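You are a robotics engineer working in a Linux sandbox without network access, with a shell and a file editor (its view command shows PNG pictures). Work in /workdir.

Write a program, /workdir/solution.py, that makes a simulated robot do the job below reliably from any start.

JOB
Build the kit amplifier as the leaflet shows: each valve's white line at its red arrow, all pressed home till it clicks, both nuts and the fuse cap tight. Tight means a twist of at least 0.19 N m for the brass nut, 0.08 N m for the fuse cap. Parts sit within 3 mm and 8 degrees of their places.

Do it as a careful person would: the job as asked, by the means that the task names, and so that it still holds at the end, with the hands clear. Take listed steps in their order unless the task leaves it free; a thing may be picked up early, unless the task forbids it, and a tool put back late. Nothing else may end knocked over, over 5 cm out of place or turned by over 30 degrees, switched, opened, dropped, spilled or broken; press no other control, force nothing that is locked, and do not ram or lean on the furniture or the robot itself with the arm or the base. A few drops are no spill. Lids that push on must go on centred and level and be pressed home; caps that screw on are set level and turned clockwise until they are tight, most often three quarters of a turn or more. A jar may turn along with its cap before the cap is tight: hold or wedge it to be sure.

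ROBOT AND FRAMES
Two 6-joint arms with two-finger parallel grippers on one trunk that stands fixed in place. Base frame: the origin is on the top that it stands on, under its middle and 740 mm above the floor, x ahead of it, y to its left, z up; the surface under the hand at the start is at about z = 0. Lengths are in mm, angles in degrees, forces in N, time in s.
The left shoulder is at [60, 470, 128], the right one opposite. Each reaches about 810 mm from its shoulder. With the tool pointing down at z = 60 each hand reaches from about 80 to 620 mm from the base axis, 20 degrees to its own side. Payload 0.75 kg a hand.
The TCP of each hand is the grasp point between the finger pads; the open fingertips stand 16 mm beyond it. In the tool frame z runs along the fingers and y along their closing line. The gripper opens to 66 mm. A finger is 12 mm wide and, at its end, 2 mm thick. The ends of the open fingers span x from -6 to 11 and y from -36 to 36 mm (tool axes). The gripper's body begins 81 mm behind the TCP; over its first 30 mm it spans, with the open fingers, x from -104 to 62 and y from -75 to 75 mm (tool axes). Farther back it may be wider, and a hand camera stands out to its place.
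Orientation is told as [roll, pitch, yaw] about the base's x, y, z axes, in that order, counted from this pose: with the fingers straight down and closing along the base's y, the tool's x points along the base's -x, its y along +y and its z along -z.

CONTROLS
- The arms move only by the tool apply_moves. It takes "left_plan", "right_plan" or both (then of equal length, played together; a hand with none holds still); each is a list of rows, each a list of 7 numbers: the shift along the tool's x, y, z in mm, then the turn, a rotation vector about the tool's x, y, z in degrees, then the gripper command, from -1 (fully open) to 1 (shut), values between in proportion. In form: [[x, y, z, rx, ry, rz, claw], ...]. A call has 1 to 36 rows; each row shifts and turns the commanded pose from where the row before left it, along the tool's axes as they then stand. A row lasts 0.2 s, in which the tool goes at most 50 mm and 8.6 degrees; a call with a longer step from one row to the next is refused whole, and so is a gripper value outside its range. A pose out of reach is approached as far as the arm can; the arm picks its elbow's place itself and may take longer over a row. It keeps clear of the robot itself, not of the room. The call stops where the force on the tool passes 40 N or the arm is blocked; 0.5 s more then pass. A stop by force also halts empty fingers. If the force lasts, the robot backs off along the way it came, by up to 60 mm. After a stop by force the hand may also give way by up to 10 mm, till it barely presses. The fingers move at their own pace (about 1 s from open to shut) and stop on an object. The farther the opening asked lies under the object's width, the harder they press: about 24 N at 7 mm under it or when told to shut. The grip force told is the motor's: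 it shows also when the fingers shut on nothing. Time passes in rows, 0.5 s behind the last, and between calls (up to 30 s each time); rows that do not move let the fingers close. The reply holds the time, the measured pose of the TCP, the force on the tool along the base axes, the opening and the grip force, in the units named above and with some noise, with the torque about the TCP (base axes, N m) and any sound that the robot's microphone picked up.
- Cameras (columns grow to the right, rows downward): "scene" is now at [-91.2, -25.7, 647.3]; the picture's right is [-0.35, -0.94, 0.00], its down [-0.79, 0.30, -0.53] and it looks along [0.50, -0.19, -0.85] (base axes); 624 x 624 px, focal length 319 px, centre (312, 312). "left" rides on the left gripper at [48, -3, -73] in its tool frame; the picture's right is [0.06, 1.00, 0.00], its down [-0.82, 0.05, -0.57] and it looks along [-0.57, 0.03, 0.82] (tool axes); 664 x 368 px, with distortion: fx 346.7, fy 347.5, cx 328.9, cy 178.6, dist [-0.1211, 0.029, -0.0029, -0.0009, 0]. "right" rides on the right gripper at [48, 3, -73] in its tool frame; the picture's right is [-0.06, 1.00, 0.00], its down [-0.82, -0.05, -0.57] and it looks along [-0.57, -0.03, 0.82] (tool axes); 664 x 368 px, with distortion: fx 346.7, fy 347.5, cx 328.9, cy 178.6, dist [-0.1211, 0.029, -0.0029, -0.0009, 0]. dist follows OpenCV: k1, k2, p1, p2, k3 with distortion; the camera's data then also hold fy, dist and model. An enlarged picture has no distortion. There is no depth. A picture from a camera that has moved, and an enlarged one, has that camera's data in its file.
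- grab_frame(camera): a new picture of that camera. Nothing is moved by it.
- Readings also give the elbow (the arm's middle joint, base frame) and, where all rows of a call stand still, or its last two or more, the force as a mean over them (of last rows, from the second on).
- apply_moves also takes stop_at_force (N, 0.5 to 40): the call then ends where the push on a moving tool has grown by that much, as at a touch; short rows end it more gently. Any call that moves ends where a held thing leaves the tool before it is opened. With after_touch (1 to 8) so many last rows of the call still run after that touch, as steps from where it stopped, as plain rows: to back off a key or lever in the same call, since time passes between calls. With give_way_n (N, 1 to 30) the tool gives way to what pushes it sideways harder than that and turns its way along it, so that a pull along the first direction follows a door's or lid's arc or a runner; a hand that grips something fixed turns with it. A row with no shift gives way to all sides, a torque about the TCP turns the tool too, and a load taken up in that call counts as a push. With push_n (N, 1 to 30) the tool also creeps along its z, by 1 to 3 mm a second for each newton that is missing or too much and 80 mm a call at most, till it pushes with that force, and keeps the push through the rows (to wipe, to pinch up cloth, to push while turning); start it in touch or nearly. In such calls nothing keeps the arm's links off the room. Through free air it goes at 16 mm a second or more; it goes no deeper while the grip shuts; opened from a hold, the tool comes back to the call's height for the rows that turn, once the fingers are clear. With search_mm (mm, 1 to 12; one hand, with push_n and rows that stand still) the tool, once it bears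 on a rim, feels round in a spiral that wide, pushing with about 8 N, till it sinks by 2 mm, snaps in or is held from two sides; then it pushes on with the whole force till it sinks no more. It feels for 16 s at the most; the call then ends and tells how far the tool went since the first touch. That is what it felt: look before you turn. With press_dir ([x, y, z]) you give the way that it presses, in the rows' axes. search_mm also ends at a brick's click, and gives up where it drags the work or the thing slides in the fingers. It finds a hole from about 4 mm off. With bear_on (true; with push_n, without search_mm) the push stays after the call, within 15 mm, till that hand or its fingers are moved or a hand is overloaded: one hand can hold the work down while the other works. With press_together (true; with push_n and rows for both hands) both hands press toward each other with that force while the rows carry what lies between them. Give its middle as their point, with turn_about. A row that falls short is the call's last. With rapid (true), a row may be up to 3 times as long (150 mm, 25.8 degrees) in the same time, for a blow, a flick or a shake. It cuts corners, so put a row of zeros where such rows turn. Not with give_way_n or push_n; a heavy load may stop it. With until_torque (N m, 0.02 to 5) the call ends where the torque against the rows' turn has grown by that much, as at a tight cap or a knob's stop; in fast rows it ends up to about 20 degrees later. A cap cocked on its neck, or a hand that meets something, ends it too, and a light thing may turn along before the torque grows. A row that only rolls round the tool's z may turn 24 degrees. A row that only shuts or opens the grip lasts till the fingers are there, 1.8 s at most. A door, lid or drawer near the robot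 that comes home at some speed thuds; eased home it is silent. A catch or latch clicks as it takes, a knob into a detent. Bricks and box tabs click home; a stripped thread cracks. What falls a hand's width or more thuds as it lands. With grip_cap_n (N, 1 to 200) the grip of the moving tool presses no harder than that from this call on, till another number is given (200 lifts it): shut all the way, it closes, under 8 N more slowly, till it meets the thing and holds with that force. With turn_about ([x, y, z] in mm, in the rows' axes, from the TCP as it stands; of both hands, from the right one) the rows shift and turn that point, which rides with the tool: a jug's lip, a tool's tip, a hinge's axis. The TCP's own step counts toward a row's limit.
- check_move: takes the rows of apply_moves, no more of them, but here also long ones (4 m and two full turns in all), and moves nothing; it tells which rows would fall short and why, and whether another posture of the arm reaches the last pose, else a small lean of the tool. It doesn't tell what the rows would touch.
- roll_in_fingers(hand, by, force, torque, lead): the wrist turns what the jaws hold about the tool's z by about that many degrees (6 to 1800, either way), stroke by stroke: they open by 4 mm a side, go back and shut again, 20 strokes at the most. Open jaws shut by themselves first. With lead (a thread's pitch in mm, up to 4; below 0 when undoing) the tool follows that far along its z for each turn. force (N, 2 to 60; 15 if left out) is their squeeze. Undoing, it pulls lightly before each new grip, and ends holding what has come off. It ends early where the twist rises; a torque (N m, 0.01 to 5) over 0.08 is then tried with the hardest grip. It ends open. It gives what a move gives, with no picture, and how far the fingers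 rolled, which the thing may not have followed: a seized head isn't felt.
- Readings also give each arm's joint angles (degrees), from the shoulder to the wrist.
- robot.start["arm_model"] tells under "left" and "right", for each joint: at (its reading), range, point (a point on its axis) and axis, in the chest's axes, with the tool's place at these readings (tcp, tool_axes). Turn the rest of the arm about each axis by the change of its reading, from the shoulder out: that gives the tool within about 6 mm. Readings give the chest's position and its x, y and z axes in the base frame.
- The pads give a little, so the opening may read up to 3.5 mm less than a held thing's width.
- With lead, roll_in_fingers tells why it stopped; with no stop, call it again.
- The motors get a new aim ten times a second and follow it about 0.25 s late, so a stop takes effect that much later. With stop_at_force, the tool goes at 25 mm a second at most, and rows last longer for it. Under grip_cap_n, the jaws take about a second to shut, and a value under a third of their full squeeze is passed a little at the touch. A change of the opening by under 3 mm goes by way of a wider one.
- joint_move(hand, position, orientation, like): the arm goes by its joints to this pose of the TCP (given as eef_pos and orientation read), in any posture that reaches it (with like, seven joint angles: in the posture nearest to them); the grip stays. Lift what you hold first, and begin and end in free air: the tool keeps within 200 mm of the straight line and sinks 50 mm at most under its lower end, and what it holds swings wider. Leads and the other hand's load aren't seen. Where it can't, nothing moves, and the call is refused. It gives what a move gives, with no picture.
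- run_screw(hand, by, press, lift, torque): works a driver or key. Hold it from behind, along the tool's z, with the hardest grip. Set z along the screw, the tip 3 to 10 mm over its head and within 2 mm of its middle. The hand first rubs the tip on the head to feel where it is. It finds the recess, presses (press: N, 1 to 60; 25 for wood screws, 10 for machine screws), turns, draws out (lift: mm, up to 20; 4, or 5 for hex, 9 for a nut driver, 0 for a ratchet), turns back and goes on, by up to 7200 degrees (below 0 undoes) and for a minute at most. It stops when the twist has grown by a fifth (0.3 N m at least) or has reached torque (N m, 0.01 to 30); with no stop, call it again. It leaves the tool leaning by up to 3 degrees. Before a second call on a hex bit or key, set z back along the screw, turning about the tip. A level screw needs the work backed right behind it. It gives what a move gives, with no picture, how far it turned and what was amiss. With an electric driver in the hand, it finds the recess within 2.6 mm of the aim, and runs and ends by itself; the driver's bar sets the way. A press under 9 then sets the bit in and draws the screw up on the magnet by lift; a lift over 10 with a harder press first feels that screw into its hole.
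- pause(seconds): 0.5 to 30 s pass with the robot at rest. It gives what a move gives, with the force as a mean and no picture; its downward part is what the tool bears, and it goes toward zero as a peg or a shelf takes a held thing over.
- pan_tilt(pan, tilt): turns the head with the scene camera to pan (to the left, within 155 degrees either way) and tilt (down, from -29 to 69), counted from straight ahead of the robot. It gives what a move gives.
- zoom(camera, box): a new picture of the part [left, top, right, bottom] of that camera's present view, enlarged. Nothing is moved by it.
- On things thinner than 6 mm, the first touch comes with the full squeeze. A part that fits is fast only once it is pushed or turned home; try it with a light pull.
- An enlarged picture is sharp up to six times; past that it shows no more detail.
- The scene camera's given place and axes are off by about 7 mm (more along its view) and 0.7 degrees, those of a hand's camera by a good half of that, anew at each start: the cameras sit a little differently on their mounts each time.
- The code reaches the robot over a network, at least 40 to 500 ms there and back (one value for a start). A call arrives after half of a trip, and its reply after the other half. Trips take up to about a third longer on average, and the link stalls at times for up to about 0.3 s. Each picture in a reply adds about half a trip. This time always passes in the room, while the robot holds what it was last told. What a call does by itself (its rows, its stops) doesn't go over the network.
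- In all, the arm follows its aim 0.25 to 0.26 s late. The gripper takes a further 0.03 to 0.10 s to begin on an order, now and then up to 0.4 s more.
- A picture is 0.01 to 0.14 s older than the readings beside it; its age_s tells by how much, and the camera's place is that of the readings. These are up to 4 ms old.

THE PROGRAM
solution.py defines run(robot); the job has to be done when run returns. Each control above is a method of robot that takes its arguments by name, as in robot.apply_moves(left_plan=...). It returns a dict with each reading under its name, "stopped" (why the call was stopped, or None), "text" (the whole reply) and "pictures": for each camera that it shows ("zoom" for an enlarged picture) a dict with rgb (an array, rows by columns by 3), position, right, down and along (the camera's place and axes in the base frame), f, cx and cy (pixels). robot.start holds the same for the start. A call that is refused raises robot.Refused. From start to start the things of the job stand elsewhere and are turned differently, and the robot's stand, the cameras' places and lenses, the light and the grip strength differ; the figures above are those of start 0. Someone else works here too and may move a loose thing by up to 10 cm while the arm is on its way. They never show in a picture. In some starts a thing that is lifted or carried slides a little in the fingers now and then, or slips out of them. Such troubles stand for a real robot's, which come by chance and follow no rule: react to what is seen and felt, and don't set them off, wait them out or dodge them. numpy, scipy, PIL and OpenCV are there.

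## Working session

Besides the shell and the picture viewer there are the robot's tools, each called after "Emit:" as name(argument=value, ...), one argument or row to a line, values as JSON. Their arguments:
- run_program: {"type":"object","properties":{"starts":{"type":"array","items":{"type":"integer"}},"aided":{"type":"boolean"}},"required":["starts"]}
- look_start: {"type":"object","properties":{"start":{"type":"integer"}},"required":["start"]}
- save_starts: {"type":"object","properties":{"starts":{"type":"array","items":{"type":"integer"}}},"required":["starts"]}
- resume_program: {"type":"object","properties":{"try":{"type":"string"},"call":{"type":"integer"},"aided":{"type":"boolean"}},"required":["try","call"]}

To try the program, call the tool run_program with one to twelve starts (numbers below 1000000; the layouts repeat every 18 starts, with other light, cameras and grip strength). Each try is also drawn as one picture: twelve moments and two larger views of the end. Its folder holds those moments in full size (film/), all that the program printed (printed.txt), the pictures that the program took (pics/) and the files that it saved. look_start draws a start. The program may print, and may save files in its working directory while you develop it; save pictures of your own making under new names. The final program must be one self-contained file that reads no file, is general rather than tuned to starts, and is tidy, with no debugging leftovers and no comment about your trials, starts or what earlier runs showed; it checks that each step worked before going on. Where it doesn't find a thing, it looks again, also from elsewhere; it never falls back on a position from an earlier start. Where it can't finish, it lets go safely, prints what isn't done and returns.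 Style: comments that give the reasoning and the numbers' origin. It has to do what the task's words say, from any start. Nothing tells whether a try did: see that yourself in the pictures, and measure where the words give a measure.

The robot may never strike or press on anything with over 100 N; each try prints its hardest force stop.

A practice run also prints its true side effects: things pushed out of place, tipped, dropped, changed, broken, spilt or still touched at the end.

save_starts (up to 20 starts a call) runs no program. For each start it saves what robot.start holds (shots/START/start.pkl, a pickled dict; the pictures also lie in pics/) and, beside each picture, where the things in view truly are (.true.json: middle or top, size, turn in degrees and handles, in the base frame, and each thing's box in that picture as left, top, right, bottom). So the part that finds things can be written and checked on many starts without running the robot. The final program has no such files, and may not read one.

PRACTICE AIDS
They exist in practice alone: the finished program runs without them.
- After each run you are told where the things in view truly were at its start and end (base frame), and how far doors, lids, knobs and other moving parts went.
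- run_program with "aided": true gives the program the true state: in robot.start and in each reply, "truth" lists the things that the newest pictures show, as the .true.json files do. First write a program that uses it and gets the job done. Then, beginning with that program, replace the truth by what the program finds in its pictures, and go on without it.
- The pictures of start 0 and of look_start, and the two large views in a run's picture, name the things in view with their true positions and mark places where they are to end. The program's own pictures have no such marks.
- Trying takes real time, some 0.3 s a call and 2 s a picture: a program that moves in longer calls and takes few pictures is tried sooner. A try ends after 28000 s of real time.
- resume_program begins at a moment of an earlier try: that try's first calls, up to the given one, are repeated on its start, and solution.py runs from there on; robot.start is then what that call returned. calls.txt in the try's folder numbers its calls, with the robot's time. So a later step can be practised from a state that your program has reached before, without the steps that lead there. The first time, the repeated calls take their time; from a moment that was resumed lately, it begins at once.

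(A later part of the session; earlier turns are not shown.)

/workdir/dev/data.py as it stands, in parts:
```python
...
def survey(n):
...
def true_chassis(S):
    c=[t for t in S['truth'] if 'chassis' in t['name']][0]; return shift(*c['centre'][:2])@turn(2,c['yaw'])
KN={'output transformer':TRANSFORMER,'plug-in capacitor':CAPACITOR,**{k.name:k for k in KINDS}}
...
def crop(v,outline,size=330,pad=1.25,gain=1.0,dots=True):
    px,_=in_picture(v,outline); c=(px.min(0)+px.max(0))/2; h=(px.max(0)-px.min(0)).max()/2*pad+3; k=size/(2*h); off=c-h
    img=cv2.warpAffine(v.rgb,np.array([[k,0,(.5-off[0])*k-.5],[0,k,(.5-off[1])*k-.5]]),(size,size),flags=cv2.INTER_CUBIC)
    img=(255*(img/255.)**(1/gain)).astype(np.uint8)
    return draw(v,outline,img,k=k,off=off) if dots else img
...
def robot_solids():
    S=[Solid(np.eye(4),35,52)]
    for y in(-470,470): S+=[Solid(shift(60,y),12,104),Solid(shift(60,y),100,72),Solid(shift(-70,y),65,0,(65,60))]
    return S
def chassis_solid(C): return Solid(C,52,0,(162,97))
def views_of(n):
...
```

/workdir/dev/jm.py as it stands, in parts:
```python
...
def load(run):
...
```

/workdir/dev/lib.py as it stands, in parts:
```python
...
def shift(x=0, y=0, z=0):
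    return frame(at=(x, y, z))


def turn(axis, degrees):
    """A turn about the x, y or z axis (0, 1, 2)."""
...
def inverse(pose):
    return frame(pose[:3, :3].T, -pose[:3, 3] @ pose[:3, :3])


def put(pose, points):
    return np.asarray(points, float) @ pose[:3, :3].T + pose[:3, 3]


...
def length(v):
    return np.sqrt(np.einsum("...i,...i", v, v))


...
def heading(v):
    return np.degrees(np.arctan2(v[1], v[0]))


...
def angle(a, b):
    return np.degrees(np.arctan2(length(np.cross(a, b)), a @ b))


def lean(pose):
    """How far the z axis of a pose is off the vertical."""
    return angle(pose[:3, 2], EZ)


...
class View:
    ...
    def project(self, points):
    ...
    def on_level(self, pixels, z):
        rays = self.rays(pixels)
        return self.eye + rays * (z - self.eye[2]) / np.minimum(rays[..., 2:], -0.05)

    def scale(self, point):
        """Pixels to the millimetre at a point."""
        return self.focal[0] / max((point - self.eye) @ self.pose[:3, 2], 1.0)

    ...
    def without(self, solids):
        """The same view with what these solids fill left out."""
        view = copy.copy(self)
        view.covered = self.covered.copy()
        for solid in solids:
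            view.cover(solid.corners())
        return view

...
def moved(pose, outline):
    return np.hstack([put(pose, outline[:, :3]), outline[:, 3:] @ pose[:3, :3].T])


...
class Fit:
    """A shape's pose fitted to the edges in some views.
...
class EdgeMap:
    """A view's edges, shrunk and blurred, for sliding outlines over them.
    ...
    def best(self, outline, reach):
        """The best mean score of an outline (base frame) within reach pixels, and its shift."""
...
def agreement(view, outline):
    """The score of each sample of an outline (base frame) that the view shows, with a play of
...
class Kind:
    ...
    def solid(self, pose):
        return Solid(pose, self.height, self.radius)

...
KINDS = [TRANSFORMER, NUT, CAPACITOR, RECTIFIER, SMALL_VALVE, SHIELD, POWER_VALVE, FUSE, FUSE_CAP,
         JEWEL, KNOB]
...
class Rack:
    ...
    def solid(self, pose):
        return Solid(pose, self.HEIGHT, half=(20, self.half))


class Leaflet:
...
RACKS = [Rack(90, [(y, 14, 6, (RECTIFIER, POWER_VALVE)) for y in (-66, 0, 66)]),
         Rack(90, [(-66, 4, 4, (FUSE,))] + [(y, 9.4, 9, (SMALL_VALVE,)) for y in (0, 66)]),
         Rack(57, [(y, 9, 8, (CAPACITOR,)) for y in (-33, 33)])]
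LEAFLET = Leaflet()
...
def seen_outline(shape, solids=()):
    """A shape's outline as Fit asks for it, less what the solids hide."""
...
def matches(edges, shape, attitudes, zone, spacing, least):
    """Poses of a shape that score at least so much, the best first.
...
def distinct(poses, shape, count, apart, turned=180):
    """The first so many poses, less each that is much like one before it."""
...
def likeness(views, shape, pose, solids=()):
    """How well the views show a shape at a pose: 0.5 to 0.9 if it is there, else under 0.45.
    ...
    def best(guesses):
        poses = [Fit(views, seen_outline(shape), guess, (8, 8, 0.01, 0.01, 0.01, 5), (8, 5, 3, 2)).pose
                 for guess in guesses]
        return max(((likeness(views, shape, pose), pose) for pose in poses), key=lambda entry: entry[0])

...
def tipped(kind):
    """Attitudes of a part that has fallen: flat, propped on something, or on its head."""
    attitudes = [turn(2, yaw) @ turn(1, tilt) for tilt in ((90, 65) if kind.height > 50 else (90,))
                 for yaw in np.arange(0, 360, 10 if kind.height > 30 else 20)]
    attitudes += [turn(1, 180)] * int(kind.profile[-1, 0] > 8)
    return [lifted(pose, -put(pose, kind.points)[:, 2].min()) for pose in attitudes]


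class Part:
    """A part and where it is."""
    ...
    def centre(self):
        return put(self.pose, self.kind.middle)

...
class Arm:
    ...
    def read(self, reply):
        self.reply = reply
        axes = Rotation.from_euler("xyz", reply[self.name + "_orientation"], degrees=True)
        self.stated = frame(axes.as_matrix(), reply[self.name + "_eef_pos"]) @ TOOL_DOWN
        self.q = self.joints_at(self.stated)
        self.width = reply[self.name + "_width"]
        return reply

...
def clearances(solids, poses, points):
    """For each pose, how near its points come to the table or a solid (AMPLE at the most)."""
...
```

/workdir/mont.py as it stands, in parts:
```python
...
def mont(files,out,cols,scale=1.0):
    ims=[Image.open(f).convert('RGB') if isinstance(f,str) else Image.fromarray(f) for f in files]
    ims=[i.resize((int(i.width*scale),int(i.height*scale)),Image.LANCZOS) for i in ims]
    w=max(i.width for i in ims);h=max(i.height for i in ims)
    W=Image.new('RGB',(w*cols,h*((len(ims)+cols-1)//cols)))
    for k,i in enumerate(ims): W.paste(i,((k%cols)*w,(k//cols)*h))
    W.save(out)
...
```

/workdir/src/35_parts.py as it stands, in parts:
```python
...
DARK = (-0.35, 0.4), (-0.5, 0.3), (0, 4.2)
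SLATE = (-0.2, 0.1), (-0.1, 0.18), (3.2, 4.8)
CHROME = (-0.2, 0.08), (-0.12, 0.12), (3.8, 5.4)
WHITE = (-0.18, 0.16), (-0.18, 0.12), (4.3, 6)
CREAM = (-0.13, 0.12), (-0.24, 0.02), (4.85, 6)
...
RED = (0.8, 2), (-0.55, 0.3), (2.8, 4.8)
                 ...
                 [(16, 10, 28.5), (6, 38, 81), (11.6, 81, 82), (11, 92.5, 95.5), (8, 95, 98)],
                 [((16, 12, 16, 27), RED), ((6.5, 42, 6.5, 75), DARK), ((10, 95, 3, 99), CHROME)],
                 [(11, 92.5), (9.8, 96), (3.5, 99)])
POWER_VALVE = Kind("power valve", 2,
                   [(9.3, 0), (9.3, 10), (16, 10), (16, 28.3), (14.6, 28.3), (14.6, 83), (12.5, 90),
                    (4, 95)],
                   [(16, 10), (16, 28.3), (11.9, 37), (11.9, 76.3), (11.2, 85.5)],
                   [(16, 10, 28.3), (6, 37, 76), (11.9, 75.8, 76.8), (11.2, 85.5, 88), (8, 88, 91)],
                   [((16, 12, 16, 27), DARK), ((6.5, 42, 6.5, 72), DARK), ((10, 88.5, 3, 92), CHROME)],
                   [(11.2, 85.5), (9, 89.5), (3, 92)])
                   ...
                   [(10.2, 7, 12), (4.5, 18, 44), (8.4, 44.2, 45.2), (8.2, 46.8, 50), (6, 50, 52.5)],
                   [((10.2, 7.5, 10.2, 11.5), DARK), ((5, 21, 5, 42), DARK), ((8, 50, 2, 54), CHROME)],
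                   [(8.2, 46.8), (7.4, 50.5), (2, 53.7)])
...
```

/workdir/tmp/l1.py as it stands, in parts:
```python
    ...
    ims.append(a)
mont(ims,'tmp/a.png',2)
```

```bash
cd /workdir; cat dev/hooks.py dev/e_base.py dev/data.py tmp/f1.py tmp/f2.py build.py; cat dev/e2.py
```

```text
import pickle, time, traceback, sys
np.set_printoptions(precision=2, suppress=True, linewidth=200)
class Spy:
    """dev only: logs every call"""
    def __init__(s, robot):
        s._r=robot; s.start=robot.start; s.Refused=robot.Refused; s.log=[]; s.n=0; s.truth=robot.start.get('truth'); s.t=0; s.arms={}
    def __getattr__(s, name):
        def call(**kw):
            r=getattr(s._r,name)(**kw); s.n+=1; s.t=r.get('t',s.t)
            if r.get('truth') and r.get('pictures'): s.truth=r['truth']
            s.log.append(dict(n=s.n,name=name,kw=kw,r={k:v for k,v in r.items() if k not in('pictures','truth')},cmd={k:(a.command.copy(),a.synced) for k,a in s.arms.items()}))
            extra=[l for l in r['text'].split('\n') if not l.startswith(('t:','left_','right_','chest','head pan','left joints','right joints')) and 'it has an f' not in l and l.strip()]
            if extra and name not in('grab_frame',): print('   [%d %s]'%(s.n,name),' | '.join(extra),flush=True)
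            return r
        return call
    def save(s): pickle.dump(s.log,open('calls.pkl','wb'))
def down(at,yaw,pitch=0): return shift(*at)@turn(2,yaw)@turn(1,pitch)@TOOL_DOWN
class B:
    def __init__(s,robot):
        s.robot=robot; s.cal=Calibration(); s.arms={n:Arm(robot,n,s.cal) for n in('left','right')}; robot.arms=s.arms; s.pics=[]; s.note=None
    def look(s,cam,at=None,half=None,tag=None):
        if at is None: p=s.robot.grab_frame(camera=cam)['pictures'][cam]
        else:
            v=View(s.robot.start['pictures'][cam],cam) if cam!='scene' else s.overview
            if cam!='scene': a=s.arms[cam]; v.joints=a.q
            v.pose=s.cal.camera(v); u=v.project(at); w=max(half*v.scale(at),26)*v.size/v.size.min(); w=np.minimum(w,v.size/2); u=np.clip(u,w,v.size-w)
            p=s.robot.zoom(camera=cam,box=[*map(float,u-w),*map(float,u+w)])['pictures']['zoom']
        v=View(p,cam)
        if cam!='scene': a=s.arms[cam]; v.joints=a.joints_at(v.stated@inverse(a.mount))
        v.pose=s.cal.camera(v)
        for a in s.arms.values():
            if cam in('scene',a.name):
                for h in hand_pieces(a.width)[:(9 if cam=='scene' else 2)]: v.cover(put(a.pose,corners(h)))
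        s.pics.append(dict(n=s.robot.n,p=p,cam=cam,pose=v.pose,tag=tag,chassis=s.cal.chassis(),tool={k:(a.pose,a.width) for k,a in s.arms.items()},truth=s.robot.truth,note=s.note,q={k:a.q for k,a in s.arms.items()}))
        return v
    def see(s,v,wide=False):
        out=lambda v,p: chassis_outline(put(inverse(p),v.eye))
        sl,no,ex=s.cal.apparent(v); guess=start=s.cal.chassis()
        if wide:
            em=EdgeMap(v,v.size/2,v.size.max()/2+20,2); best=[]
            for yaw in (-6,-3,0,3,6):
                p=guess@turn(2,yaw); sc,d=em.best(moved(p,out(v,p)),70); best.append((sc,d,p))
            sc,d,p=max(best,key=lambda b:b[0]); start=v.pose@twist(np.r_[0,0,0,np.degrees(d[::-1]/v.focal*(-1,1)),0])@inverse(v.pose)@p
        f=Fit([v],out,guess,ex,(8,6,4,3,2,2) if wide else (4,3,2,2),start)
        s.sup=getattr(s,"sup",[])+[round(f.support,2)]
        if f.support>.5: s.cal.learn(v,f,sl,no); s.pics[-1]['pose']=v.pose; s.pics[-1]['chassis']=s.cal.chassis()
        return f
    def go(s,a,*poses):
        qs=[a.solve(p) for p in poses]; assert all(q is not None for q in qs),[untwist(p) for p in poses]
        a.sync(); return a.follow(a.sweep(*qs))
    def park(s,a):
        p=a.pose.copy(); p[2,3]=max(p[2,3],230)
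        s.go(a,*([p] if a.solve(p) is not None else []),down((300,a.shoulder[1],280),0))
    def setup(s,names=('left','right'),truth=False):
        for a in s.arms.values(): s.park(a)
        s.robot.pan_tilt(pan=0,tilt=60); s.overview=v=s.look('scene')
        s.cal.free_chassis(chassis_candidates(v)[0])
        if truth:
            t=[t for t in s.robot.truth if 'chassis' in t['name']][0]; s.cal.free_chassis(shift(*t['centre'][:2])@turn(2,t['yaw']))
            s.cal.covariance[[36,37,41],[36,37,41]]=.3**2
        s.see(s.look('scene',put(s.cal.chassis(),50*EZ),190),True)
        for n in names:
            a=s.arms[n]; c=s.cal.chassis()[:3,3]; az=heading(c-a.shoulder)
            for i,(dy,pitch,z,back) in enumerate(((0,0,220,90),(60,0,190,70),(0,-25,190,110),(-60,0,190,70),(0,15,200,70))):
                P=c-put(turn(2,az+dy),back*EX); d=P[:2]-a.shoulder[:2]; P[:2]=a.shoulder[:2]+unit(d)*min(length(d),470); P[2]=z
                s.go(a,down(P,az+dy,pitch)); s.see(s.look(n),i<3)
            s.park(a)
        print('chassis',untwist(s.cal.chassis()),min(s.sup))
def run(robot):
    robot=Spy(robot); b=B(robot); T=time.time()
    try: experiment(b)
    except Exception: traceback.print_exc(file=sys.stdout)
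    robot.save(); pickle.dump(b.pics,open('pics.pkl','wb')); print('real',time.time()-T,'sim',robot.t)
import os; os.environ['OPENBLAS_NUM_THREADS']='1'
import pickle, sys, glob, time, numpy as np
sys.path[:0]=['/workdir/dev','/workdir']
from lib import *
from mont import mont
np.set_printoptions(precision=1,suppress=True,linewidth=200)
def survey(n):
    f='/workdir/tmp/sv%d.pkl'%n
    if not os.path.exists(f):
        P=pickle.load(open(glob.glob('/workdir/runs/01[034]_start%d/pics.pkl'%n)[0],'rb'))
        T=[p for p in P if p['tag']=='tile']; pic=dict(T[0]['p']); pic['rgb']=np.vstack([np.hstack([t['p']['rgb'] for t in T[4*j:4*j+4]]) for j in range(2)])
        truth={}
        for p in P:
            for t in p['truth']: truth[t['name'],tuple(np.round(np.array(t['centre'])/1000,6))]=t
        U=[]
        for t in truth.values():
            if not any(u['name']==t['name'] and length(np.subtract(u['centre'],t['centre']))<5 for u in U): U.append(t)
        pickle.dump(dict(pic=pic,pose=T[0]['pose'],chassis=T[0]['chassis'],tool=T[0]['tool'],q=T[0]['q'],truth=U,other=[p for p in P if p['tag'] in('lying','lyingzoom','pan','overview')],cal=[p for p in P if p['tag'] is None]),open(f,'wb'))
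    return pickle.load(open(f,'rb'))
def mkview(pic,cam,pose):
    v=View(pic,cam); v.pose=pose; return v
def true_chassis(S):
    c=[t for t in S['truth'] if 'chassis' in t['name']][0]; return shift(*c['centre'][:2])@turn(2,c['yaw'])
KN={'output transformer':TRANSFORMER,'plug-in capacitor':CAPACITOR,**{k.name:k for k in KINDS}}
def draw(v,outline,img=None,col=(0,255,0),k=1,off=(0,0)):
    img=v.rgb.copy() if img is None else img
    px,_=in_picture(v,outline)
    for p in px[v.shows(px,0)]:
        q=((p+.5-off)*k-.5).round().astype(int)
        if 0<=q[0]<img.shape[1] and 0<=q[1]<img.shape[0]: cv2.circle(img,tuple(map(int,q)),1 if k>1 else 0,col,-1)
    return img
def crop(v,outline,size=330,pad=1.25,gain=1.0,dots=True):
    px,_=in_picture(v,outline); c=(px.min(0)+px.max(0))/2; h=(px.max(0)-px.min(0)).max()/2*pad+3; k=size/(2*h); off=c-h
    img=cv2.warpAffine(v.rgb,np.array([[k,0,(.5-off[0])*k-.5],[0,k,(.5-off[1])*k-.5]]),(size,size),flags=cv2.INTER_CUBIC)
    img=(255*(img/255.)**(1/gain)).astype(np.uint8)
    return draw(v,outline,img,k=k,off=off) if dots else img
def cover_fingers(v,p):
    pose,w=p['tool'][v.camera]
    for h in hand_pieces(w)[:2]: v.cover(put(pose,corners(h)))
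def robot_solids():
    S=[Solid(np.eye(4),35,52)]
    for y in(-470,470): S+=[Solid(shift(60,y),12,104),Solid(shift(60,y),100,72),Solid(shift(-70,y),65,0,(65,60))]
    return S
def chassis_solid(C): return Solid(C,52,0,(162,97))
def views_of(n):
    S=survey(n)
    if "fixed" not in S:
        v=mkview(S["pic"],"scene",S["pose"]); f=Fit([v],lambda v,p: chassis_outline(put(inverse(p),v.eye)),S["chassis"],(3,3,6,.3,.3,1),(4,3,2,2)); S["pose"]=S["chassis"]@inverse(f.pose)@S["pose"]; S["fixed"]=1; pickle.dump(S,open("/workdir/tmp/sv%d.pkl"%n,"wb"))
    S=survey(n); v=mkview(S['pic'],'scene',S['pose']); o=[p for p in S['other'] if p['tag']=='overview'][0]; ov=mkview(o['p'],'scene',S['pose'])
    for w in(v,ov):
        for pose,wd in S['tool'].values():
            for h in hand_pieces(wd): w.cover(put(pose,corners(h)))
    return S,v,ov
import sys; sys.path[:0]=['dev','tmp']
from data import *
np.set_printoptions(precision=2)
R={}
for n in range(18,36):
    S,v,ov=views_of(n); t=time.time(); so=[chassis_solid(S['chassis'])]; R[n]=dict(L=[],R=[]); print(n,end=' ')
    for k in [LEAFLET,LEAFLET]+RACKS:
        p=find_furniture([ov,v],k,range(-24,25,2),(380,710,-500,930),so) if k is LEAFLET else find_furniture([v],k,range(-6,7,2),(0,600,-650,500),so)
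        if p is None: print('NONE'); continue
        R[n]['L' if k is LEAFLET else 'R'].append(p); so.append(k.solid(p)); print(np.round(untwist(p)[[0,1,5]]).astype(int),round(float(likeness([ov,v] if k is LEAFLET else [v],k,p)),2),end=' ')
    print(round(time.time()-t,1))
pickle.dump(R,open('tmp/furn.pkl','wb'))
import sys; sys.path[:0]=['dev','tmp']
from data import *
np.set_printoptions(precision=1)
F=pickle.load(open('tmp/furn.pkl','rb')); ims=[]; out={}
for n in map(int,sys.argv[1:]):
    S,v,ov=views_of(n); t0=time.time(); C=S['chassis']; T=C@inverse(true_chassis(S))
    racks=list(zip(RACKS,F[n]['R'])); sup=[k.solid(p) for k,p in racks]+[chassis_solid(C)]+[LEAFLET.solid(p) for p in F[n]['L']]+robot_solids()
    P=find_parts(v,{k:k.count for k in KINDS},(-60,640,-680,500),sup,racks,[]); out[n]=P
    tr=[t for t in S['truth'] if t['name'] in KN]; msg=[]; good=[]
    pr=[(t['centre'][:2],p.centre[:2]) for p in P for t in tr if KN[t['name']] is p.kind and t['tilt']<5 and length(put(T,t['centre'])-p.centre)<7]
    A,B=(np.array(pr)@(1,1j)).T; k=np.linalg.lstsq(np.c_[A,A*0+1],B,rcond=None)[0]; T=shift(k[1].real,k[1].imag)@turn(2,np.degrees(np.angle(k[0])))
    for p in P:
        c=[t for t in tr if KN[t['name']] is p.kind and length(put(T,t['centre'])-p.centre)<15]
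        if not c and p.kind is JEWEL and not any(KN[t['name']] is JEWEL for t in tr) and p.score>.7: continue
        if not c: msg.append('FALSE %s %s %.2f lean %.0f'%(p.kind.name,p.centre,p.score,lean(p.pose))); continue
        t=c[0]; tr.remove(t); e=p.centre-put(T,t['centre']); good.append(p.score)
        if length(e)>2 or t['tilt']>5 or lean(p.pose)>1 or p.score<.6: msg.append('%s e%s lean %.0f/%d %.2f'%(p.kind.name,e,lean(p.pose),t['tilt'],p.score))
    msg+=['MISS %s %s %d'%(t['name'],np.round(t['centre']),t['tilt']) for t in tr]
    print(n,len(P),'%.0fs'%(time.time()-t0),' | '.join(msg),flush=True)
    pickle.dump([(KINDS.index(p.kind),p.pose,p.score) for p in P],open('tmp/parts%d.pkl'%n,'wb'))
import sys,glob
src=''.join(open(f).read() for f in sorted(glob.glob('/workdir/src/*.py')))
extra=''.join('\n\n'+open(f).read() for f in sys.argv[1:])
open('/workdir/solution.py','w').write(src+extra)
open('/workdir/dev/lib.py','w').write(src)
compile(src+extra,'solution.py','exec')
K={ # name: d,h,grip(TCP above foot),rim,seat,targets,yaw
'output transformer':(52,44,34,108,50,STUDS,None),
'brass nut':(24,13,18.5,108,94,STUDS,None),
'plug-in capacitor':(28,58,46,58.7,50,CAPACITOR_SOCKETS,None),
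'rectifier valve':(37,102,68,60.7,50,[RECTIFIER_SOCKET],0),
'small valve':(21,57,44,57.7,50,SMALL_SOCKETS,0),
'valve shield':(27,48,44,108,50,SMALL_SOCKETS,None),
'power valve':(32,95,62,60.7,50,POWER_SOCKETS,0),
'fuse':(6,32,40,69.5,50,[FUSE_HOLDER],None),
'fuse cap':(22,30,28,84,56,[FUSE_HOLDER],None),
'jewel':(19,16,20,62,51,[LAMP],None),
'pointer knob':(28,19,21,66,52,SHAFTS,0)}
def kname(n): return 'jewel' if 'jewel' in n else n
class P:
    def __init__(s,t):
        s.name=kname(t['name']); s.d,s.h,s.grip,s.rim,s.seat,s.targets,s.yaw=K[s.name]; s.set(t); s.done=False
    def set(s,t): s.pose=shift(*t['centre'][:2],t['centre'][2]-t['size'][2]/2)@turn(2,t['yaw']); s.t=t
    def points(s): return np.vstack([arc(0,0,z,s.d/2,12)[:,:3] for z in np.linspace(0,s.h,5)])
def show(a,tag,ref=None):
    r=a.reply; n=a.name
    print('  ',tag,'t',r['t'],'' if ref is None else untwist(inverse(ref[0])@a.pose@ref[1]),'F',r.get(n+'_mean force',r[n+'_wrist_force']),r[n+'_moment'],'w',a.width,r[n+'_gripper_force'],flush=True)
def experiment(b):
    rb=b.robot; b.setup(truth=True); seen={}
    for pan in (80,-80,0):
        rb.pan_tilt(pan=pan,tilt=60); b.look('scene')
    for p in b.pics:
        for t in p['truth']:
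            if kname(t['name']) in K: seen[t['name'],tuple(t['centre'])]=t
    parts=[P(t) for t in seen.values()]; print(list(seen)); C=b.cal.chassis()
    variant=int(round(C[0,3]))%2 if VARIANT is None else VARIANT
    def solids(but=None):
        S=[Solid(C,53,0,(162,97)),Solid(np.eye(4),700,30),Solid(np.eye(4),40,60),Solid(shift(530,C[1,3]),250,0,(15,180))]
        S+=[Solid(shift(60,y),150,110) for y in(-470,470)]+[Solid(C@shift(*at),108,4) for at in STUDS]+[Solid(C@shift(*FUSE_HOLDER),70,8)]
        return S+[Solid(p.pose,p.h,p.d/2) for p in parts if p is not but]
    def travel(a,goal,part=None,G=None):
        pts=hand_points(a.width)
        if part is not None: pts=np.vstack([pts,put(inverse(G),part.points())])
        a.sync(); a.follow(a.sweep(*route(a,goal,solids(part),pts)))
    def line(a,goal,step,**kw):
        a.sync(); p=a.pose; n=int(length(goal[:3,3]-p[:3,3])/step)+1
        return a.follow(np.array([a.solve(between(p,goal,(k+1)/n)) for k in range(n)]),**kw)
    def jaw(a,w,**kw): a.set_opening(w); return a.send([[0,0,0,0,0,0,a.claw]],**kw)
    def rate(a,poses,part,up):
        ok=[i for i,p in enumerate(poses) if a.solve(p) is not None and a.solve(lifted(p,up)) is not None and abs(a.solve(p)[5])<150]
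        out=np.full(len(poses),-99.)
        if ok: out[ok]=clearances(solids(part),[poses[i] for i in ok],hand_points(min(part.d+14,66))[hand_points(min(part.d+14,66))[:,2]<8])
        return out
    def Gs(part): return [down((0,0,part.grip),y) for y in range(0,360,15)]
    def best(a,part,pose,up,free):
        G=Gs(part); r1=rate(a,[part.pose@g for g in G],part,45)
        if free:
            r2=rate(a,[pose@g for g in G],part,up); face=lambda T: -abs(a.solve(T)[5])/100 if a.solve(T) is not None else 0
            i=np.argmax(np.minimum(r1,12)+[face(part.pose@g) for g in G]); j=np.argmax(np.minimum(r2,12)+[face(pose@g) for g in G])
            return min(r1[i],r2[j]),G[i],pose@G[j]@inverse(G[i])
        r=np.minimum(r1,rate(a,[pose@g for g in G],part,up)); i=r.argmax(); return r[i],G[i],pose
    def park(a):
        a.set_opening(66); travel(a,down((300,a.shoulder[1],280),0))
    def truth(part,near):
        c=[t for t in rb.truth if kname(t['name'])==part.name]
        if not c: return None
        t=min(c,key=lambda t:length(np.array(t['centre'])-near)); return t if length(np.array(t['centre'])-near)<150 else None
    def tell(part,pose,tag):
        t=truth(part,put(pose,part.h/2*EZ))
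        if t: print('   truth',tag,put(inverse(pose),t['centre'])-part.h/2*EZ,'yaw',round(wrap(t['yaw']-heading(pose[:,0])),1),'tilt',t['tilt'],t['foot_top_z'],t['size'],{k:v for k,v in t.items() if k not in('name','centre','size','yaw','tilt','foot_top_z','box')})
        return t
    def pick(a,part,G):
        o=b.arms['left' if a.name=='right' else 'right']
        if length(o.pose[:3,3]-(300,o.shoulder[1],280))>40: park(o)
        a.set_opening(66); T=part.pose@G; b.note=(part.name,part.pose,None)
        travel(a,lifted(T,max(45,part.h-part.grip+36)) if a.solve(lifted(T,max(45,part.h-part.grip+36))) is not None else lifted(T,45)); b.look(a.name,tag='pre'); t=tell(part,part.pose,'pre')
        if t and length(np.array(t['centre'][:2])-part.pose[:2,3])>1.5: print('MOVED'); G=inverse(turn(2,t['yaw']))@turn(2,heading(part.pose[:,0]))@G; part.set(t); T=part.pose@G; travel(a,lifted(T,45))
        a.set_opening(min(part.d+16,66)); line(a,lifted(T,30),20); line(a,T,8); n=rb.n; m=a.settle(T,0.8); print('   settle',round(m,2),rb.n-n)
        jaw(a,0); show(a,'grip',(T,np.eye(4)))
        G=inverse(part.pose)@a.pose; H=inverse(G); c=put(H,(0,0,part.grip-12)); H=shift(0,-c[1],0)@H; G=inverse(H)
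        line(a,lifted(a.pose,30),10); b.note=(part.name,a.pose@H,H); b.look(a.name,tag='held'); tell(part,a.pose@H,'held'); show(a,'lifted')
        return G
    shown=set()
    def display(a,part,G):
        if part.name in shown: return
        shown.add(part.name); eye=b.overview.eye; s=np.sign(a.shoulder[1]); at=np.array([250,s*230,270.]); ray=unit(at-eye); side=unit(np.cross(ray,EZ))
        for sg in (1,-1):
            for tilt in (45,35,25,15,0):
                z=-np.cos(np.radians(tilt))*EZ+np.sin(np.radians(tilt))*np.cross(side,EZ); y=sg*side
                T=frame(np.array([np.cross(y,z),y,z]).T,at)
                if a.solve(T) is not None: break
            else: continue
            travel(a,T,part,G); pp=a.pose@inverse(G); b.note=(part.name,pp,inverse(G)); b.look('scene',put(pp,part.h/2*EZ),part.h/2+15,tag='show')
    def stand(a,part,G,pose):
        T=pose@G; travel(a,lifted(T,25),part,G); line(a,lifted(T,3),8); a.settle(lifted(T,3),1); line(a,lifted(T,-2),2); show(a,'stand',(pose,inverse(G)))
        jaw(a,min(part.d+16,66)); line(a,lifted(a.pose,45) if a.solve(lifted(a.pose,45)) is not None else lifted(a.pose,25),12); b.note=(part.name,pose,None); b.look(a.name,tag='stood'); t=tell(part,pose,'stood'); part.pose=pose
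        if t: part.set(t)
    def insert(a,part,G,pose):
        H=inverse(G); foot=H[:3,3]; ref=(pose,H); top=lifted(pose,part.rim-part.seat); still=[[0,0,0,0,0,0,1.]]
        travel(a,lifted(top,12)@G,part,G); line(a,lifted(top,4)@G,4); n=rb.n; m=a.settle(lifted(top,4)@G,0.5,foot); print('   settle',round(m,2),rb.n-n,a.bias); show(a,'hover',ref)
        b.note=(part.name,a.pose@H,H); b.look('scene',put(top,(0,0,part.h/3)),60,tag='hover'); b.look(a.name,tag='hover'); tell(part,a.pose@H,'hover')
        d=(a.stated[:3,:3].T@-EZ)
        if variant==0:
            line(a,lifted(top,-8)@G,1.5,stop_at_force=8); show(a,'touch',ref); z=(a.pose@H)[2,3]
            if z>part.rim-3: a.send(still*2,push_n=8,search_mm=5); show(a,'search',ref)
            elif part.rim-part.seat>12: line(a,lifted(pose,-3)@G,3,stop_at_force=8); show(a,'down',ref)
            for f in ((8,) if part.name in('brass nut','fuse cap','fuse','output transformer') else (8,14,20,28)):
                a.send(still*8,push_n=f); show(a,'push%d'%f,ref)
                if 'click' in a.reply['text']: break
        else:
            a.send(still*2,push_n=10 if part.name in('brass nut','fuse cap','fuse','output transformer') else 22,search_mm=5); show(a,'search',ref)
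        b.note=(part.name,a.pose@H,H); b.look(a.name,tag='in'); tell(part,pose,'in')
        if part.name in('brass nut','fuse cap'):
            for k in range(3):
                a.read(rb.roll_in_fingers(hand=a.name,by=360,force=20,torque=0.25 if part.name=='brass nut' else 0.11,lead=1.0+variant)); a.lose_command(); show(a,'roll',ref); b.look(a.name,tag='rolled'); tell(part,pose,'rolled')
                if 'torque' in a.reply['text'].lower() or 'twist' in a.reply['text'].lower() and k>0: break
        a.set_opening(min(part.d+12,66)); a.sync(); jaw(a,min(part.d+12,66)); show(a,'open',ref)
        for up in (50,35,20):
            if a.solve(lifted(a.pose,up)) is not None: line(a,lifted(a.pose,up),10); break
        part.pose=pose; part.done=True; b.note=(part.name,pose,None); b.look(a.name,tag='done'); tell(part,pose,'done')
    for name in K:
        for at in K[name][5]:
            try:
                todo=[p for p in parts if p.name==name and not p.done]
                if not todo: print('NO',name); continue
                pose=C@shift(*at,K[name][4]); up=K[name][3]-K[name][4]+13
                opts=[(*best(a,p,pose,up,p.yaw is None),a,p) for a in b.arms.values() for p in todo]; r,G,T,a,part=max(opts,key=lambda o:min(o[0],8))
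                if r<1:
                    to=min(b.arms.values(),key=lambda a:length(a.shoulder-pose[:3,3])); fro=b.arms['left' if to.name=='right' else 'right']; part=min(todo,key=lambda p:length(p.pose[:3,3]-fro.shoulder))
                    spots=[shift(x,y) for x in(130,160,100,190) for y in(0,-40,40,-70,70) if length(np.array((x,y))-to.shoulder[:2])<540]
                    free=clearances(solids(part),[lifted(s,30) for s in spots],arc(0,0,0,part.d/2+25,16)[:,:3])
                    r,G,T=max([best(fro,part,s,28,True) for s,f in zip(spots,free) if f>3],key=lambda o:min(o[0],10))
                    print('RELAY',name,fro.name,round(r,1),T[:3,3]); G=pick(fro,part,G); display(fro,part,G); stand(fro,part,G,T)
                    a=to; r,G,T=best(a,part,pose,up,part.yaw is None)
                print('PART',name,at,a.name,round(r,1),'reach',round(length((T[:3,3]-a.shoulder)[:2])),flush=True); part.done=True
                if r<-20: continue
                G=pick(a,part,G); display(a,part,G); insert(a,part,G,T)
            except Exception:
                traceback.print_exc(file=sys.stdout)
                for a in b.arms.values():
                    if a.claw==1: jaw(a,66)
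            rb.save()
    for a in b.arms.values(): park(a)
    b.note=None; b.look('scene',put(C,70*EZ),190,tag='end')
```

```bash
cd /workdir; python3 build.py; cat > tmp/g1.py <<'E'
import sys; sys.path[:0]=['dev','tmp']
from data import *
for n in range(18,36):
    S=survey(n)
    for t in S['truth']:
        if t['name'] in KN and t['tilt']>5: print(n,{k:v for k,v in t.items() if k!='box'})
E
python3 tmp/g1.py; cat mont.py
```

```text
18 {'name': 'small valve', 'centre': [358.0, -514.0, 19.0], 'size': [21.0, 21.0, 57.0], 'yaw': -20.0, 'tilt': 63, 'foot_top_z': [-5.0, 43.0]}
19 {'name': 'rectifier valve', 'centre': [479.0, -404.0, 18.0], 'size': [37.0, 37.0, 102.0], 'yaw': 107.0, 'tilt': 87, 'foot_top_z': [-6.0, 41.0]}
20 {'name': 'rectifier valve', 'centre': [322.0, -277.0, 33.0], 'size': [37.0, 37.0, 102.0], 'yaw': 65.0, 'tilt': 82, 'foot_top_z': [1.0, 65.0]}
20 {'name': 'small valve', 'centre': [249.0, -389.0, 11.0], 'size': [21.0, 21.0, 57.0], 'yaw': 71.0, 'tilt': 90, 'foot_top_z': [-3.0, 24.0]}
21 {'name': 'small valve', 'centre': [356.0, -199.0, 10.0], 'size': [21.0, 21.0, 57.0], 'yaw': 78.0, 'tilt': 90, 'foot_top_z': [-4.0, 25.0]}
22 {'name': 'rectifier valve', 'centre': [440.0, -292.0, 18.0], 'size': [37.0, 37.0, 102.0], 'yaw': 92.0, 'tilt': 87, 'foot_top_z': [-6.0, 41.0]}
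23 {'name': 'small valve', 'centre': [283.0, -183.0, 10.0], 'size': [21.0, 21.0, 57.0], 'yaw': 99.0, 'tilt': 90, 'foot_top_z': [-2.0, 22.0]}
23 {'name': 'small valve', 'centre': [358.0, -329.0, 19.0], 'size': [21.0, 21.0, 57.0], 'yaw': 50.0, 'tilt': 63, 'foot_top_z': [-6.0, 44.0]}
23 {'name': 'power valve', 'centre': [344.0, -177.0, 15.0], 'size': [32.0, 32.0, 95.0], 'yaw': -121.0, 'tilt': 91, 'foot_top_z': [-7.0, 38.0]}
24 {'name': 'small valve', 'centre': [308.0, -379.0, 19.0], 'size': [21.0, 21.0, 57.0], 'yaw': -120.0, 'tilt': 63, 'foot_top_z': [-7.0, 45.0]}
25 {'name': 'small valve', 'centre': [357.0, -267.0, 19.0], 'size': [21.0, 21.0, 57.0], 'yaw': -4.0, 'tilt': 64, 'foot_top_z': [-5.0, 42.0]}
26 {'name': 'plug-in capacitor', 'centre': [162.0, 338.0, 14.0], 'size': [28.0, 28.0, 58.0], 'yaw': -155.0, 'tilt': 90, 'foot_top_z': [-6.0, 34.0]}
29 {'name': 'small valve', 'centre': [349.0, -447.0, 10.0], 'size': [21.0, 21.0, 57.0], 'yaw': -161.0, 'tilt': 90, 'foot_top_z': [-4.0, 25.0]}
30 {'name': 'rectifier valve', 'centre': [483.0, -382.0, 18.0], 'size': [37.0, 37.0, 102.0], 'yaw': -71.0, 'tilt': 87, 'foot_top_z': [-6.0, 41.0]}
30 {'name': 'power valve', 'centre': [493.0, -330.0, 15.0], 'size': [32.0, 32.0, 95.0], 'yaw': -92.0, 'tilt': 91, 'foot_top_z': [-4.0, 34.0]}
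33 {'name': 'rectifier valve', 'centre': [481.0, -298.0, 18.0], 'size': [37.0, 37.0, 102.0], 'yaw': 95.0, 'tilt': 87, 'foot_top_z': [-10.0, 45.0]}
33 {'name': 'small valve', 'centre': [256.0, -378.0, 11.0], 'size': [21.0, 21.0, 57.0], 'yaw': 102.0, 'tilt': 90, 'foot_top_z': [0.0, 21.0]}
import sys
from PIL import Image
def mont(files,out,cols,scale=1.0):
    ims=[Image.open(f).convert('RGB') if isinstance(f,str) else Image.fromarray(f) for f in files]
    ims=[i.resize((int(i.width*scale),int(i.height*scale)),Image.LANCZOS) for i in ims]
    w=max(i.width for i in ims);h=max(i.height for i in ims)
    W=Image.new('RGB',(w*cols,h*((len(ims)+cols-1)//cols)))
    for k,i in enumerate(ims): W.paste(i,((k%cols)*w,(k//cols)*h))
    W.save(out)
if __name__=='__main__':
    mont(sys.argv[4:],sys.argv[1],int(sys.argv[2]),float(sys.argv[3]))
```

```bash
cd /workdir; cat > tmp/g2.py <<'E'
import sys; sys.path[:0]=['dev','tmp']
from data import *
np.set_printoptions(precision=2)
F=pickle.load(open('tmp/furn.pkl','rb')); ims=[]; LY=[]
for n in range(18,36):
    S=survey(n); L=[t for t in S['truth'] if t['name'] in KN and t['tilt']>5]
    if not L: continue
    S,v,ov=views_of(n); C=S['chassis']; T=C@inverse(true_chassis(S))
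    P=[Part(KINDS[k],p,s) for k,p,s in pickle.load(open('tmp/parts%d.pkl'%n,'rb'))]
    tr=[t for t in S['truth'] if t['name'] in KN]
    pr=[(t['centre'][:2],p.centre[:2]) for p in P for t in tr if KN[t['name']] is p.kind and t['tilt']<5 and length(put(T,t['centre'])-p.centre)<7]
    A,B=(np.array(pr)@(1,1j)).T; k=np.linalg.lstsq(np.c_[A,A*0+1],B,rcond=None)[0]; T=shift(k[1].real,k[1].imag)@turn(2,np.degrees(np.angle(k[0])))
    racks=list(zip(RACKS,F[n]['R'])); sup=[k.solid(p) for k,p in racks]+[chassis_solid(C)]
    hid=sup+[p.solid for p in P if lean(p.pose)<1]
    for t in L:
        k=KN[t['name']]; c=put(T,t['centre']); best=[]
        for az in range(0,360,5):
            p=shift(*c)@turn(2,az)@turn(1,t['tilt'])@shift(z=-k.height/2)
            p=Fit([v],seen_outline(k,hid),p,(1.5,1.5,1.5,2,2,.01),(3,2,2)).pose
            best.append((likeness([v],k,p,hid),p))
        s,p=max(best,key=lambda b:b[0]); o=moved(p,seen_outline(k,hid)(v,p))
        print(n,k.name,'like %.2f edges %.2f'%(s,agreement(v,o).mean()),len(o),'az %.0f lean %.0f'%(heading(p[:,2]),lean(p)),put(p,k.middle)-c,'clear',clearances(sup,[p],k.points))
        LY.append((n,KINDS.index(k),p))
        ims+=[crop(v,o,250,1.3,1.2,False),crop(v,o,250,1.3,1.2)]
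pickle.dump(LY,open('tmp/lying.pkl','wb'))
mont(ims,'tmp/a.png',6)
E
python3 tmp/g2.py
```

```text
18 small valve like 0.45 edges 0.45 147 az -1 lean 64 [ 0.7  -0.95 -0.56] clear [-0.15]
19 rectifier valve like 0.23 edges 0.63 196 az 1 lean 87 [-0.19  0.01  0.21] clear [0.8]
20 rectifier valve like 0.22 edges 0.62 186 az 159 lean 82 [-0.32  0.17 -0.08] clear [0.95]
20 small valve like 0.36 edges 0.56 156 az 160 lean 90 [ 0.06  0.14 -0.19] clear [0.75]
21 small valve like 0.53 edges 0.53 102 az -10 lean 92 [ 0.69  0.31 -0.39] clear [-0.84]
22 rectifier valve like 0.15 edges 0.55 156 az -0 lean 87 [ 0.05 -0.19 -0.14] clear [0.52]
23 small valve like 0.54 edges 0.54 158 az -174 lean 89 [-0.06 -0.12  0.22] clear [0.]
23 small valve like 0.57 edges 0.57 150 az 0 lean 63 [ 0.18  0.11 -0.38] clear [0.16]
23 power valve like 0.15 edges 0.18 188 az -40 lean 90 [-0.08  0.39  0.56] clear [0.15]
24 small valve like 0.40 edges 0.51 151 az -6 lean 63 [ 0.48 -0.05 -0.25] clear [0.48]
25 small valve like 0.56 edges 0.58 153 az 23 lean 65 [ 0.08 -0.29 -0.78] clear [-0.14]
26 capacitor like 0.64 edges 0.77 172 az -65 lean 90 [ 0.01 -0.07  0.72] clear [1.09]
29 small valve like 0.63 edges 0.63 145 az -70 lean 90 [ 0.26 -0.17  0.58] clear [0.51]
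30 rectifier valve like 0.16 edges 0.56 196 az 4 lean 87 [ 0.82 -0.24 -0.64] clear [0.19]
30 power valve like 0.65 edges 0.65 185 az -1 lean 91 [ 0.32 -0.46  0.07] clear [-0.18]
33 rectifier valve like 0.19 edges 0.59 173 az 6 lean 88 [ 0.06 -0.59 -0.5 ] clear [0.44]
33 small valve like 0.48 edges 0.54 156 az -167 lean 89 [-0.48  0.07  0.29] clear [1.17]
```

View /workdir/tmp/a.png

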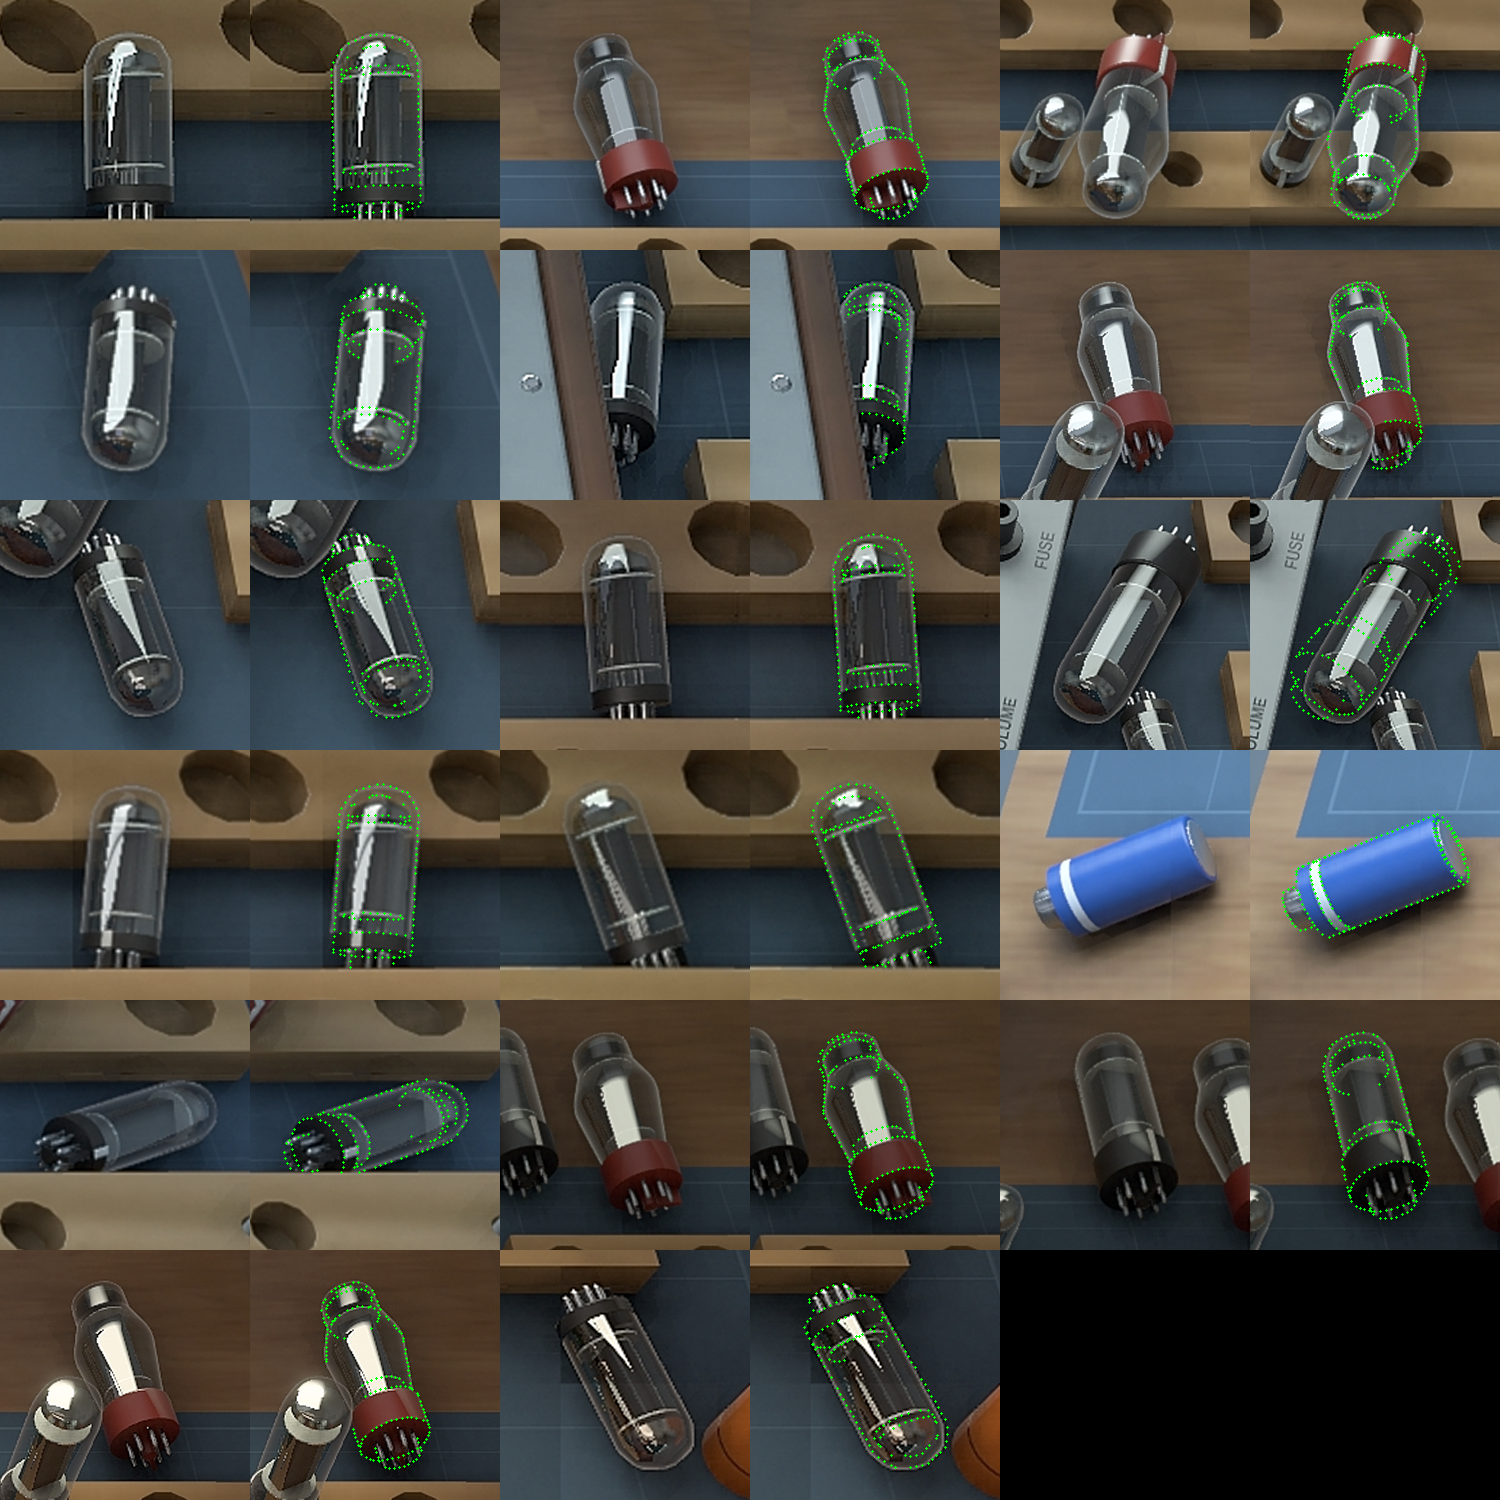

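```bash
cd /workdir; python3 - <<'E'
import re
s=open('src/35_parts.py').read()
s=s.replace("[((16, 12, 16, 27), RED), ((6.5, 42, 6.5, 75), DARK), ((10, 95, 3, 99), CHROME)]","[((16, 12, 16, 27), RED)]")
s=s.replace("[((16, 12, 16, 27), DARK), ((6.5, 42, 6.5, 72), DARK), ((10, 88.5, 3, 92), CHROME)]","[((16, 12, 16, 27), DARK)]")
s=s.replace("[((10.2, 7.5, 10.2, 11.5), DARK), ((5, 21, 5, 42), DARK), ((8, 50, 2, 54), CHROME)]","[((10.2, 7.5, 10.2, 11.5), DARK)]")
s=s.replace("CHROME = (-0.2, 0.08), (-0.12, 0.12), (3.8, 5.4)\n","")
open('src/35_parts.py','w').write(s)
E
python3 build.py
cat > tmp/g3.py <<'E'
import sys; sys.path[:0]=['dev','tmp']
from data import *
np.set_printoptions(precision=2)
F=pickle.load(open('tmp/furn.pkl','rb')); LY=pickle.load(open('tmp/lying.pkl','rb'))
for n,ki,p in LY:
    S,v,ov=views_of(n); C=S['chassis']; k=KINDS[ki]
    if n==23 and k is POWER_VALVE: p=shift(*put(p,k.middle))@turn(2,152)@turn(1,91)@shift(z=-k.height/2)
    P=[Part(KINDS[k],p,s) for k,p,s in pickle.load(open('tmp/parts%d.pkl'%n,'rb'))]
    racks=list(zip(RACKS,F[n]['R'])); sup=[k.solid(p) for k,p in racks]+[chassis_solid(C)]+[LEAFLET.solid(p) for p in F[n]['L']]+robot_solids()
    w=v.without(sup[3:]+[p.solid for p in P if lean(p.pose)<1 and p.score>.6])
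    ground = v.on_level(v.centre, 0); scale=v.scale(ground); msg=[]
    for sh,bl in ((2.2,.6),(1.5,.6),(1.5,.4),(1.1,.6)):
        t0=time.time(); e=EdgeMap(w,sh*scale,bl)
        M=distinct(matches(e,k,tipped(k),(-60,640,-680,500),90,0.03),k,200,6,8)
        d=lambda q: length(v.project(put(q,k.middle))-v.project(put(p,k.middle)))/scale
        r=[i for i,q in enumerate(M) if d(q)<5 and angle(q[:3,2],p[:3,2])<15]
        msg.append('%s/%d %.1fs'%(r[:1],len(M),time.time()-t0))
    print(n,k.name,round(scale,2),' | '.join(msg),flush=True)
E
python3 tmp/g3.py
```

```text
18 small valve 1.73 [28]/200 5.9s | [0]/200 8.7s | [0]/200 12.0s | [0]/200 15.6s
19 rectifier valve 1.75 [0]/200 7.8s | [0]/200 12.4s | [0]/200 12.3s | [0]/200 19.8s
20 rectifier valve 1.73 [0]/200 7.1s | [0]/200 10.3s | [0]/200 11.0s | [0]/200 17.6s
20 small valve 1.73 [15]/200 6.1s | [3]/200 12.6s | [3]/200 11.1s | [3]/200 17.9s
21 small valve 1.79 [64]/200 5.9s | [32]/200 11.5s | [21]/200 15.3s | [12]/200 17.5s
22 rectifier valve 1.73 [0]/200 7.6s | [0]/200 14.7s | [0]/200 12.1s | [1]/200 17.0s
23 small valve 1.76 [8]/200 7.0s | [4]/200 10.1s | [2]/200 15.7s | [8]/200 23.1s
23 small valve 1.76 [30]/200 8.9s | [5]/200 14.7s | [3]/200 14.1s | [0]/200 19.6s
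23 power valve 1.76 [0]/200 9.6s | [0]/200 15.6s | [0]/200 11.5s | [0]/200 16.9s
24 small valve 1.74 [7]/200 7.7s | [1]/200 12.8s | [0]/200 13.3s | [2]/200 19.3s
25 small valve 1.75 [6]/200 6.5s | [0]/200 12.8s | [0]/200 13.3s | [0]/200 19.7s
Still running in the background as job /tmp/bash_jobs.1000/d92a990aec57 (pid 3976).
```

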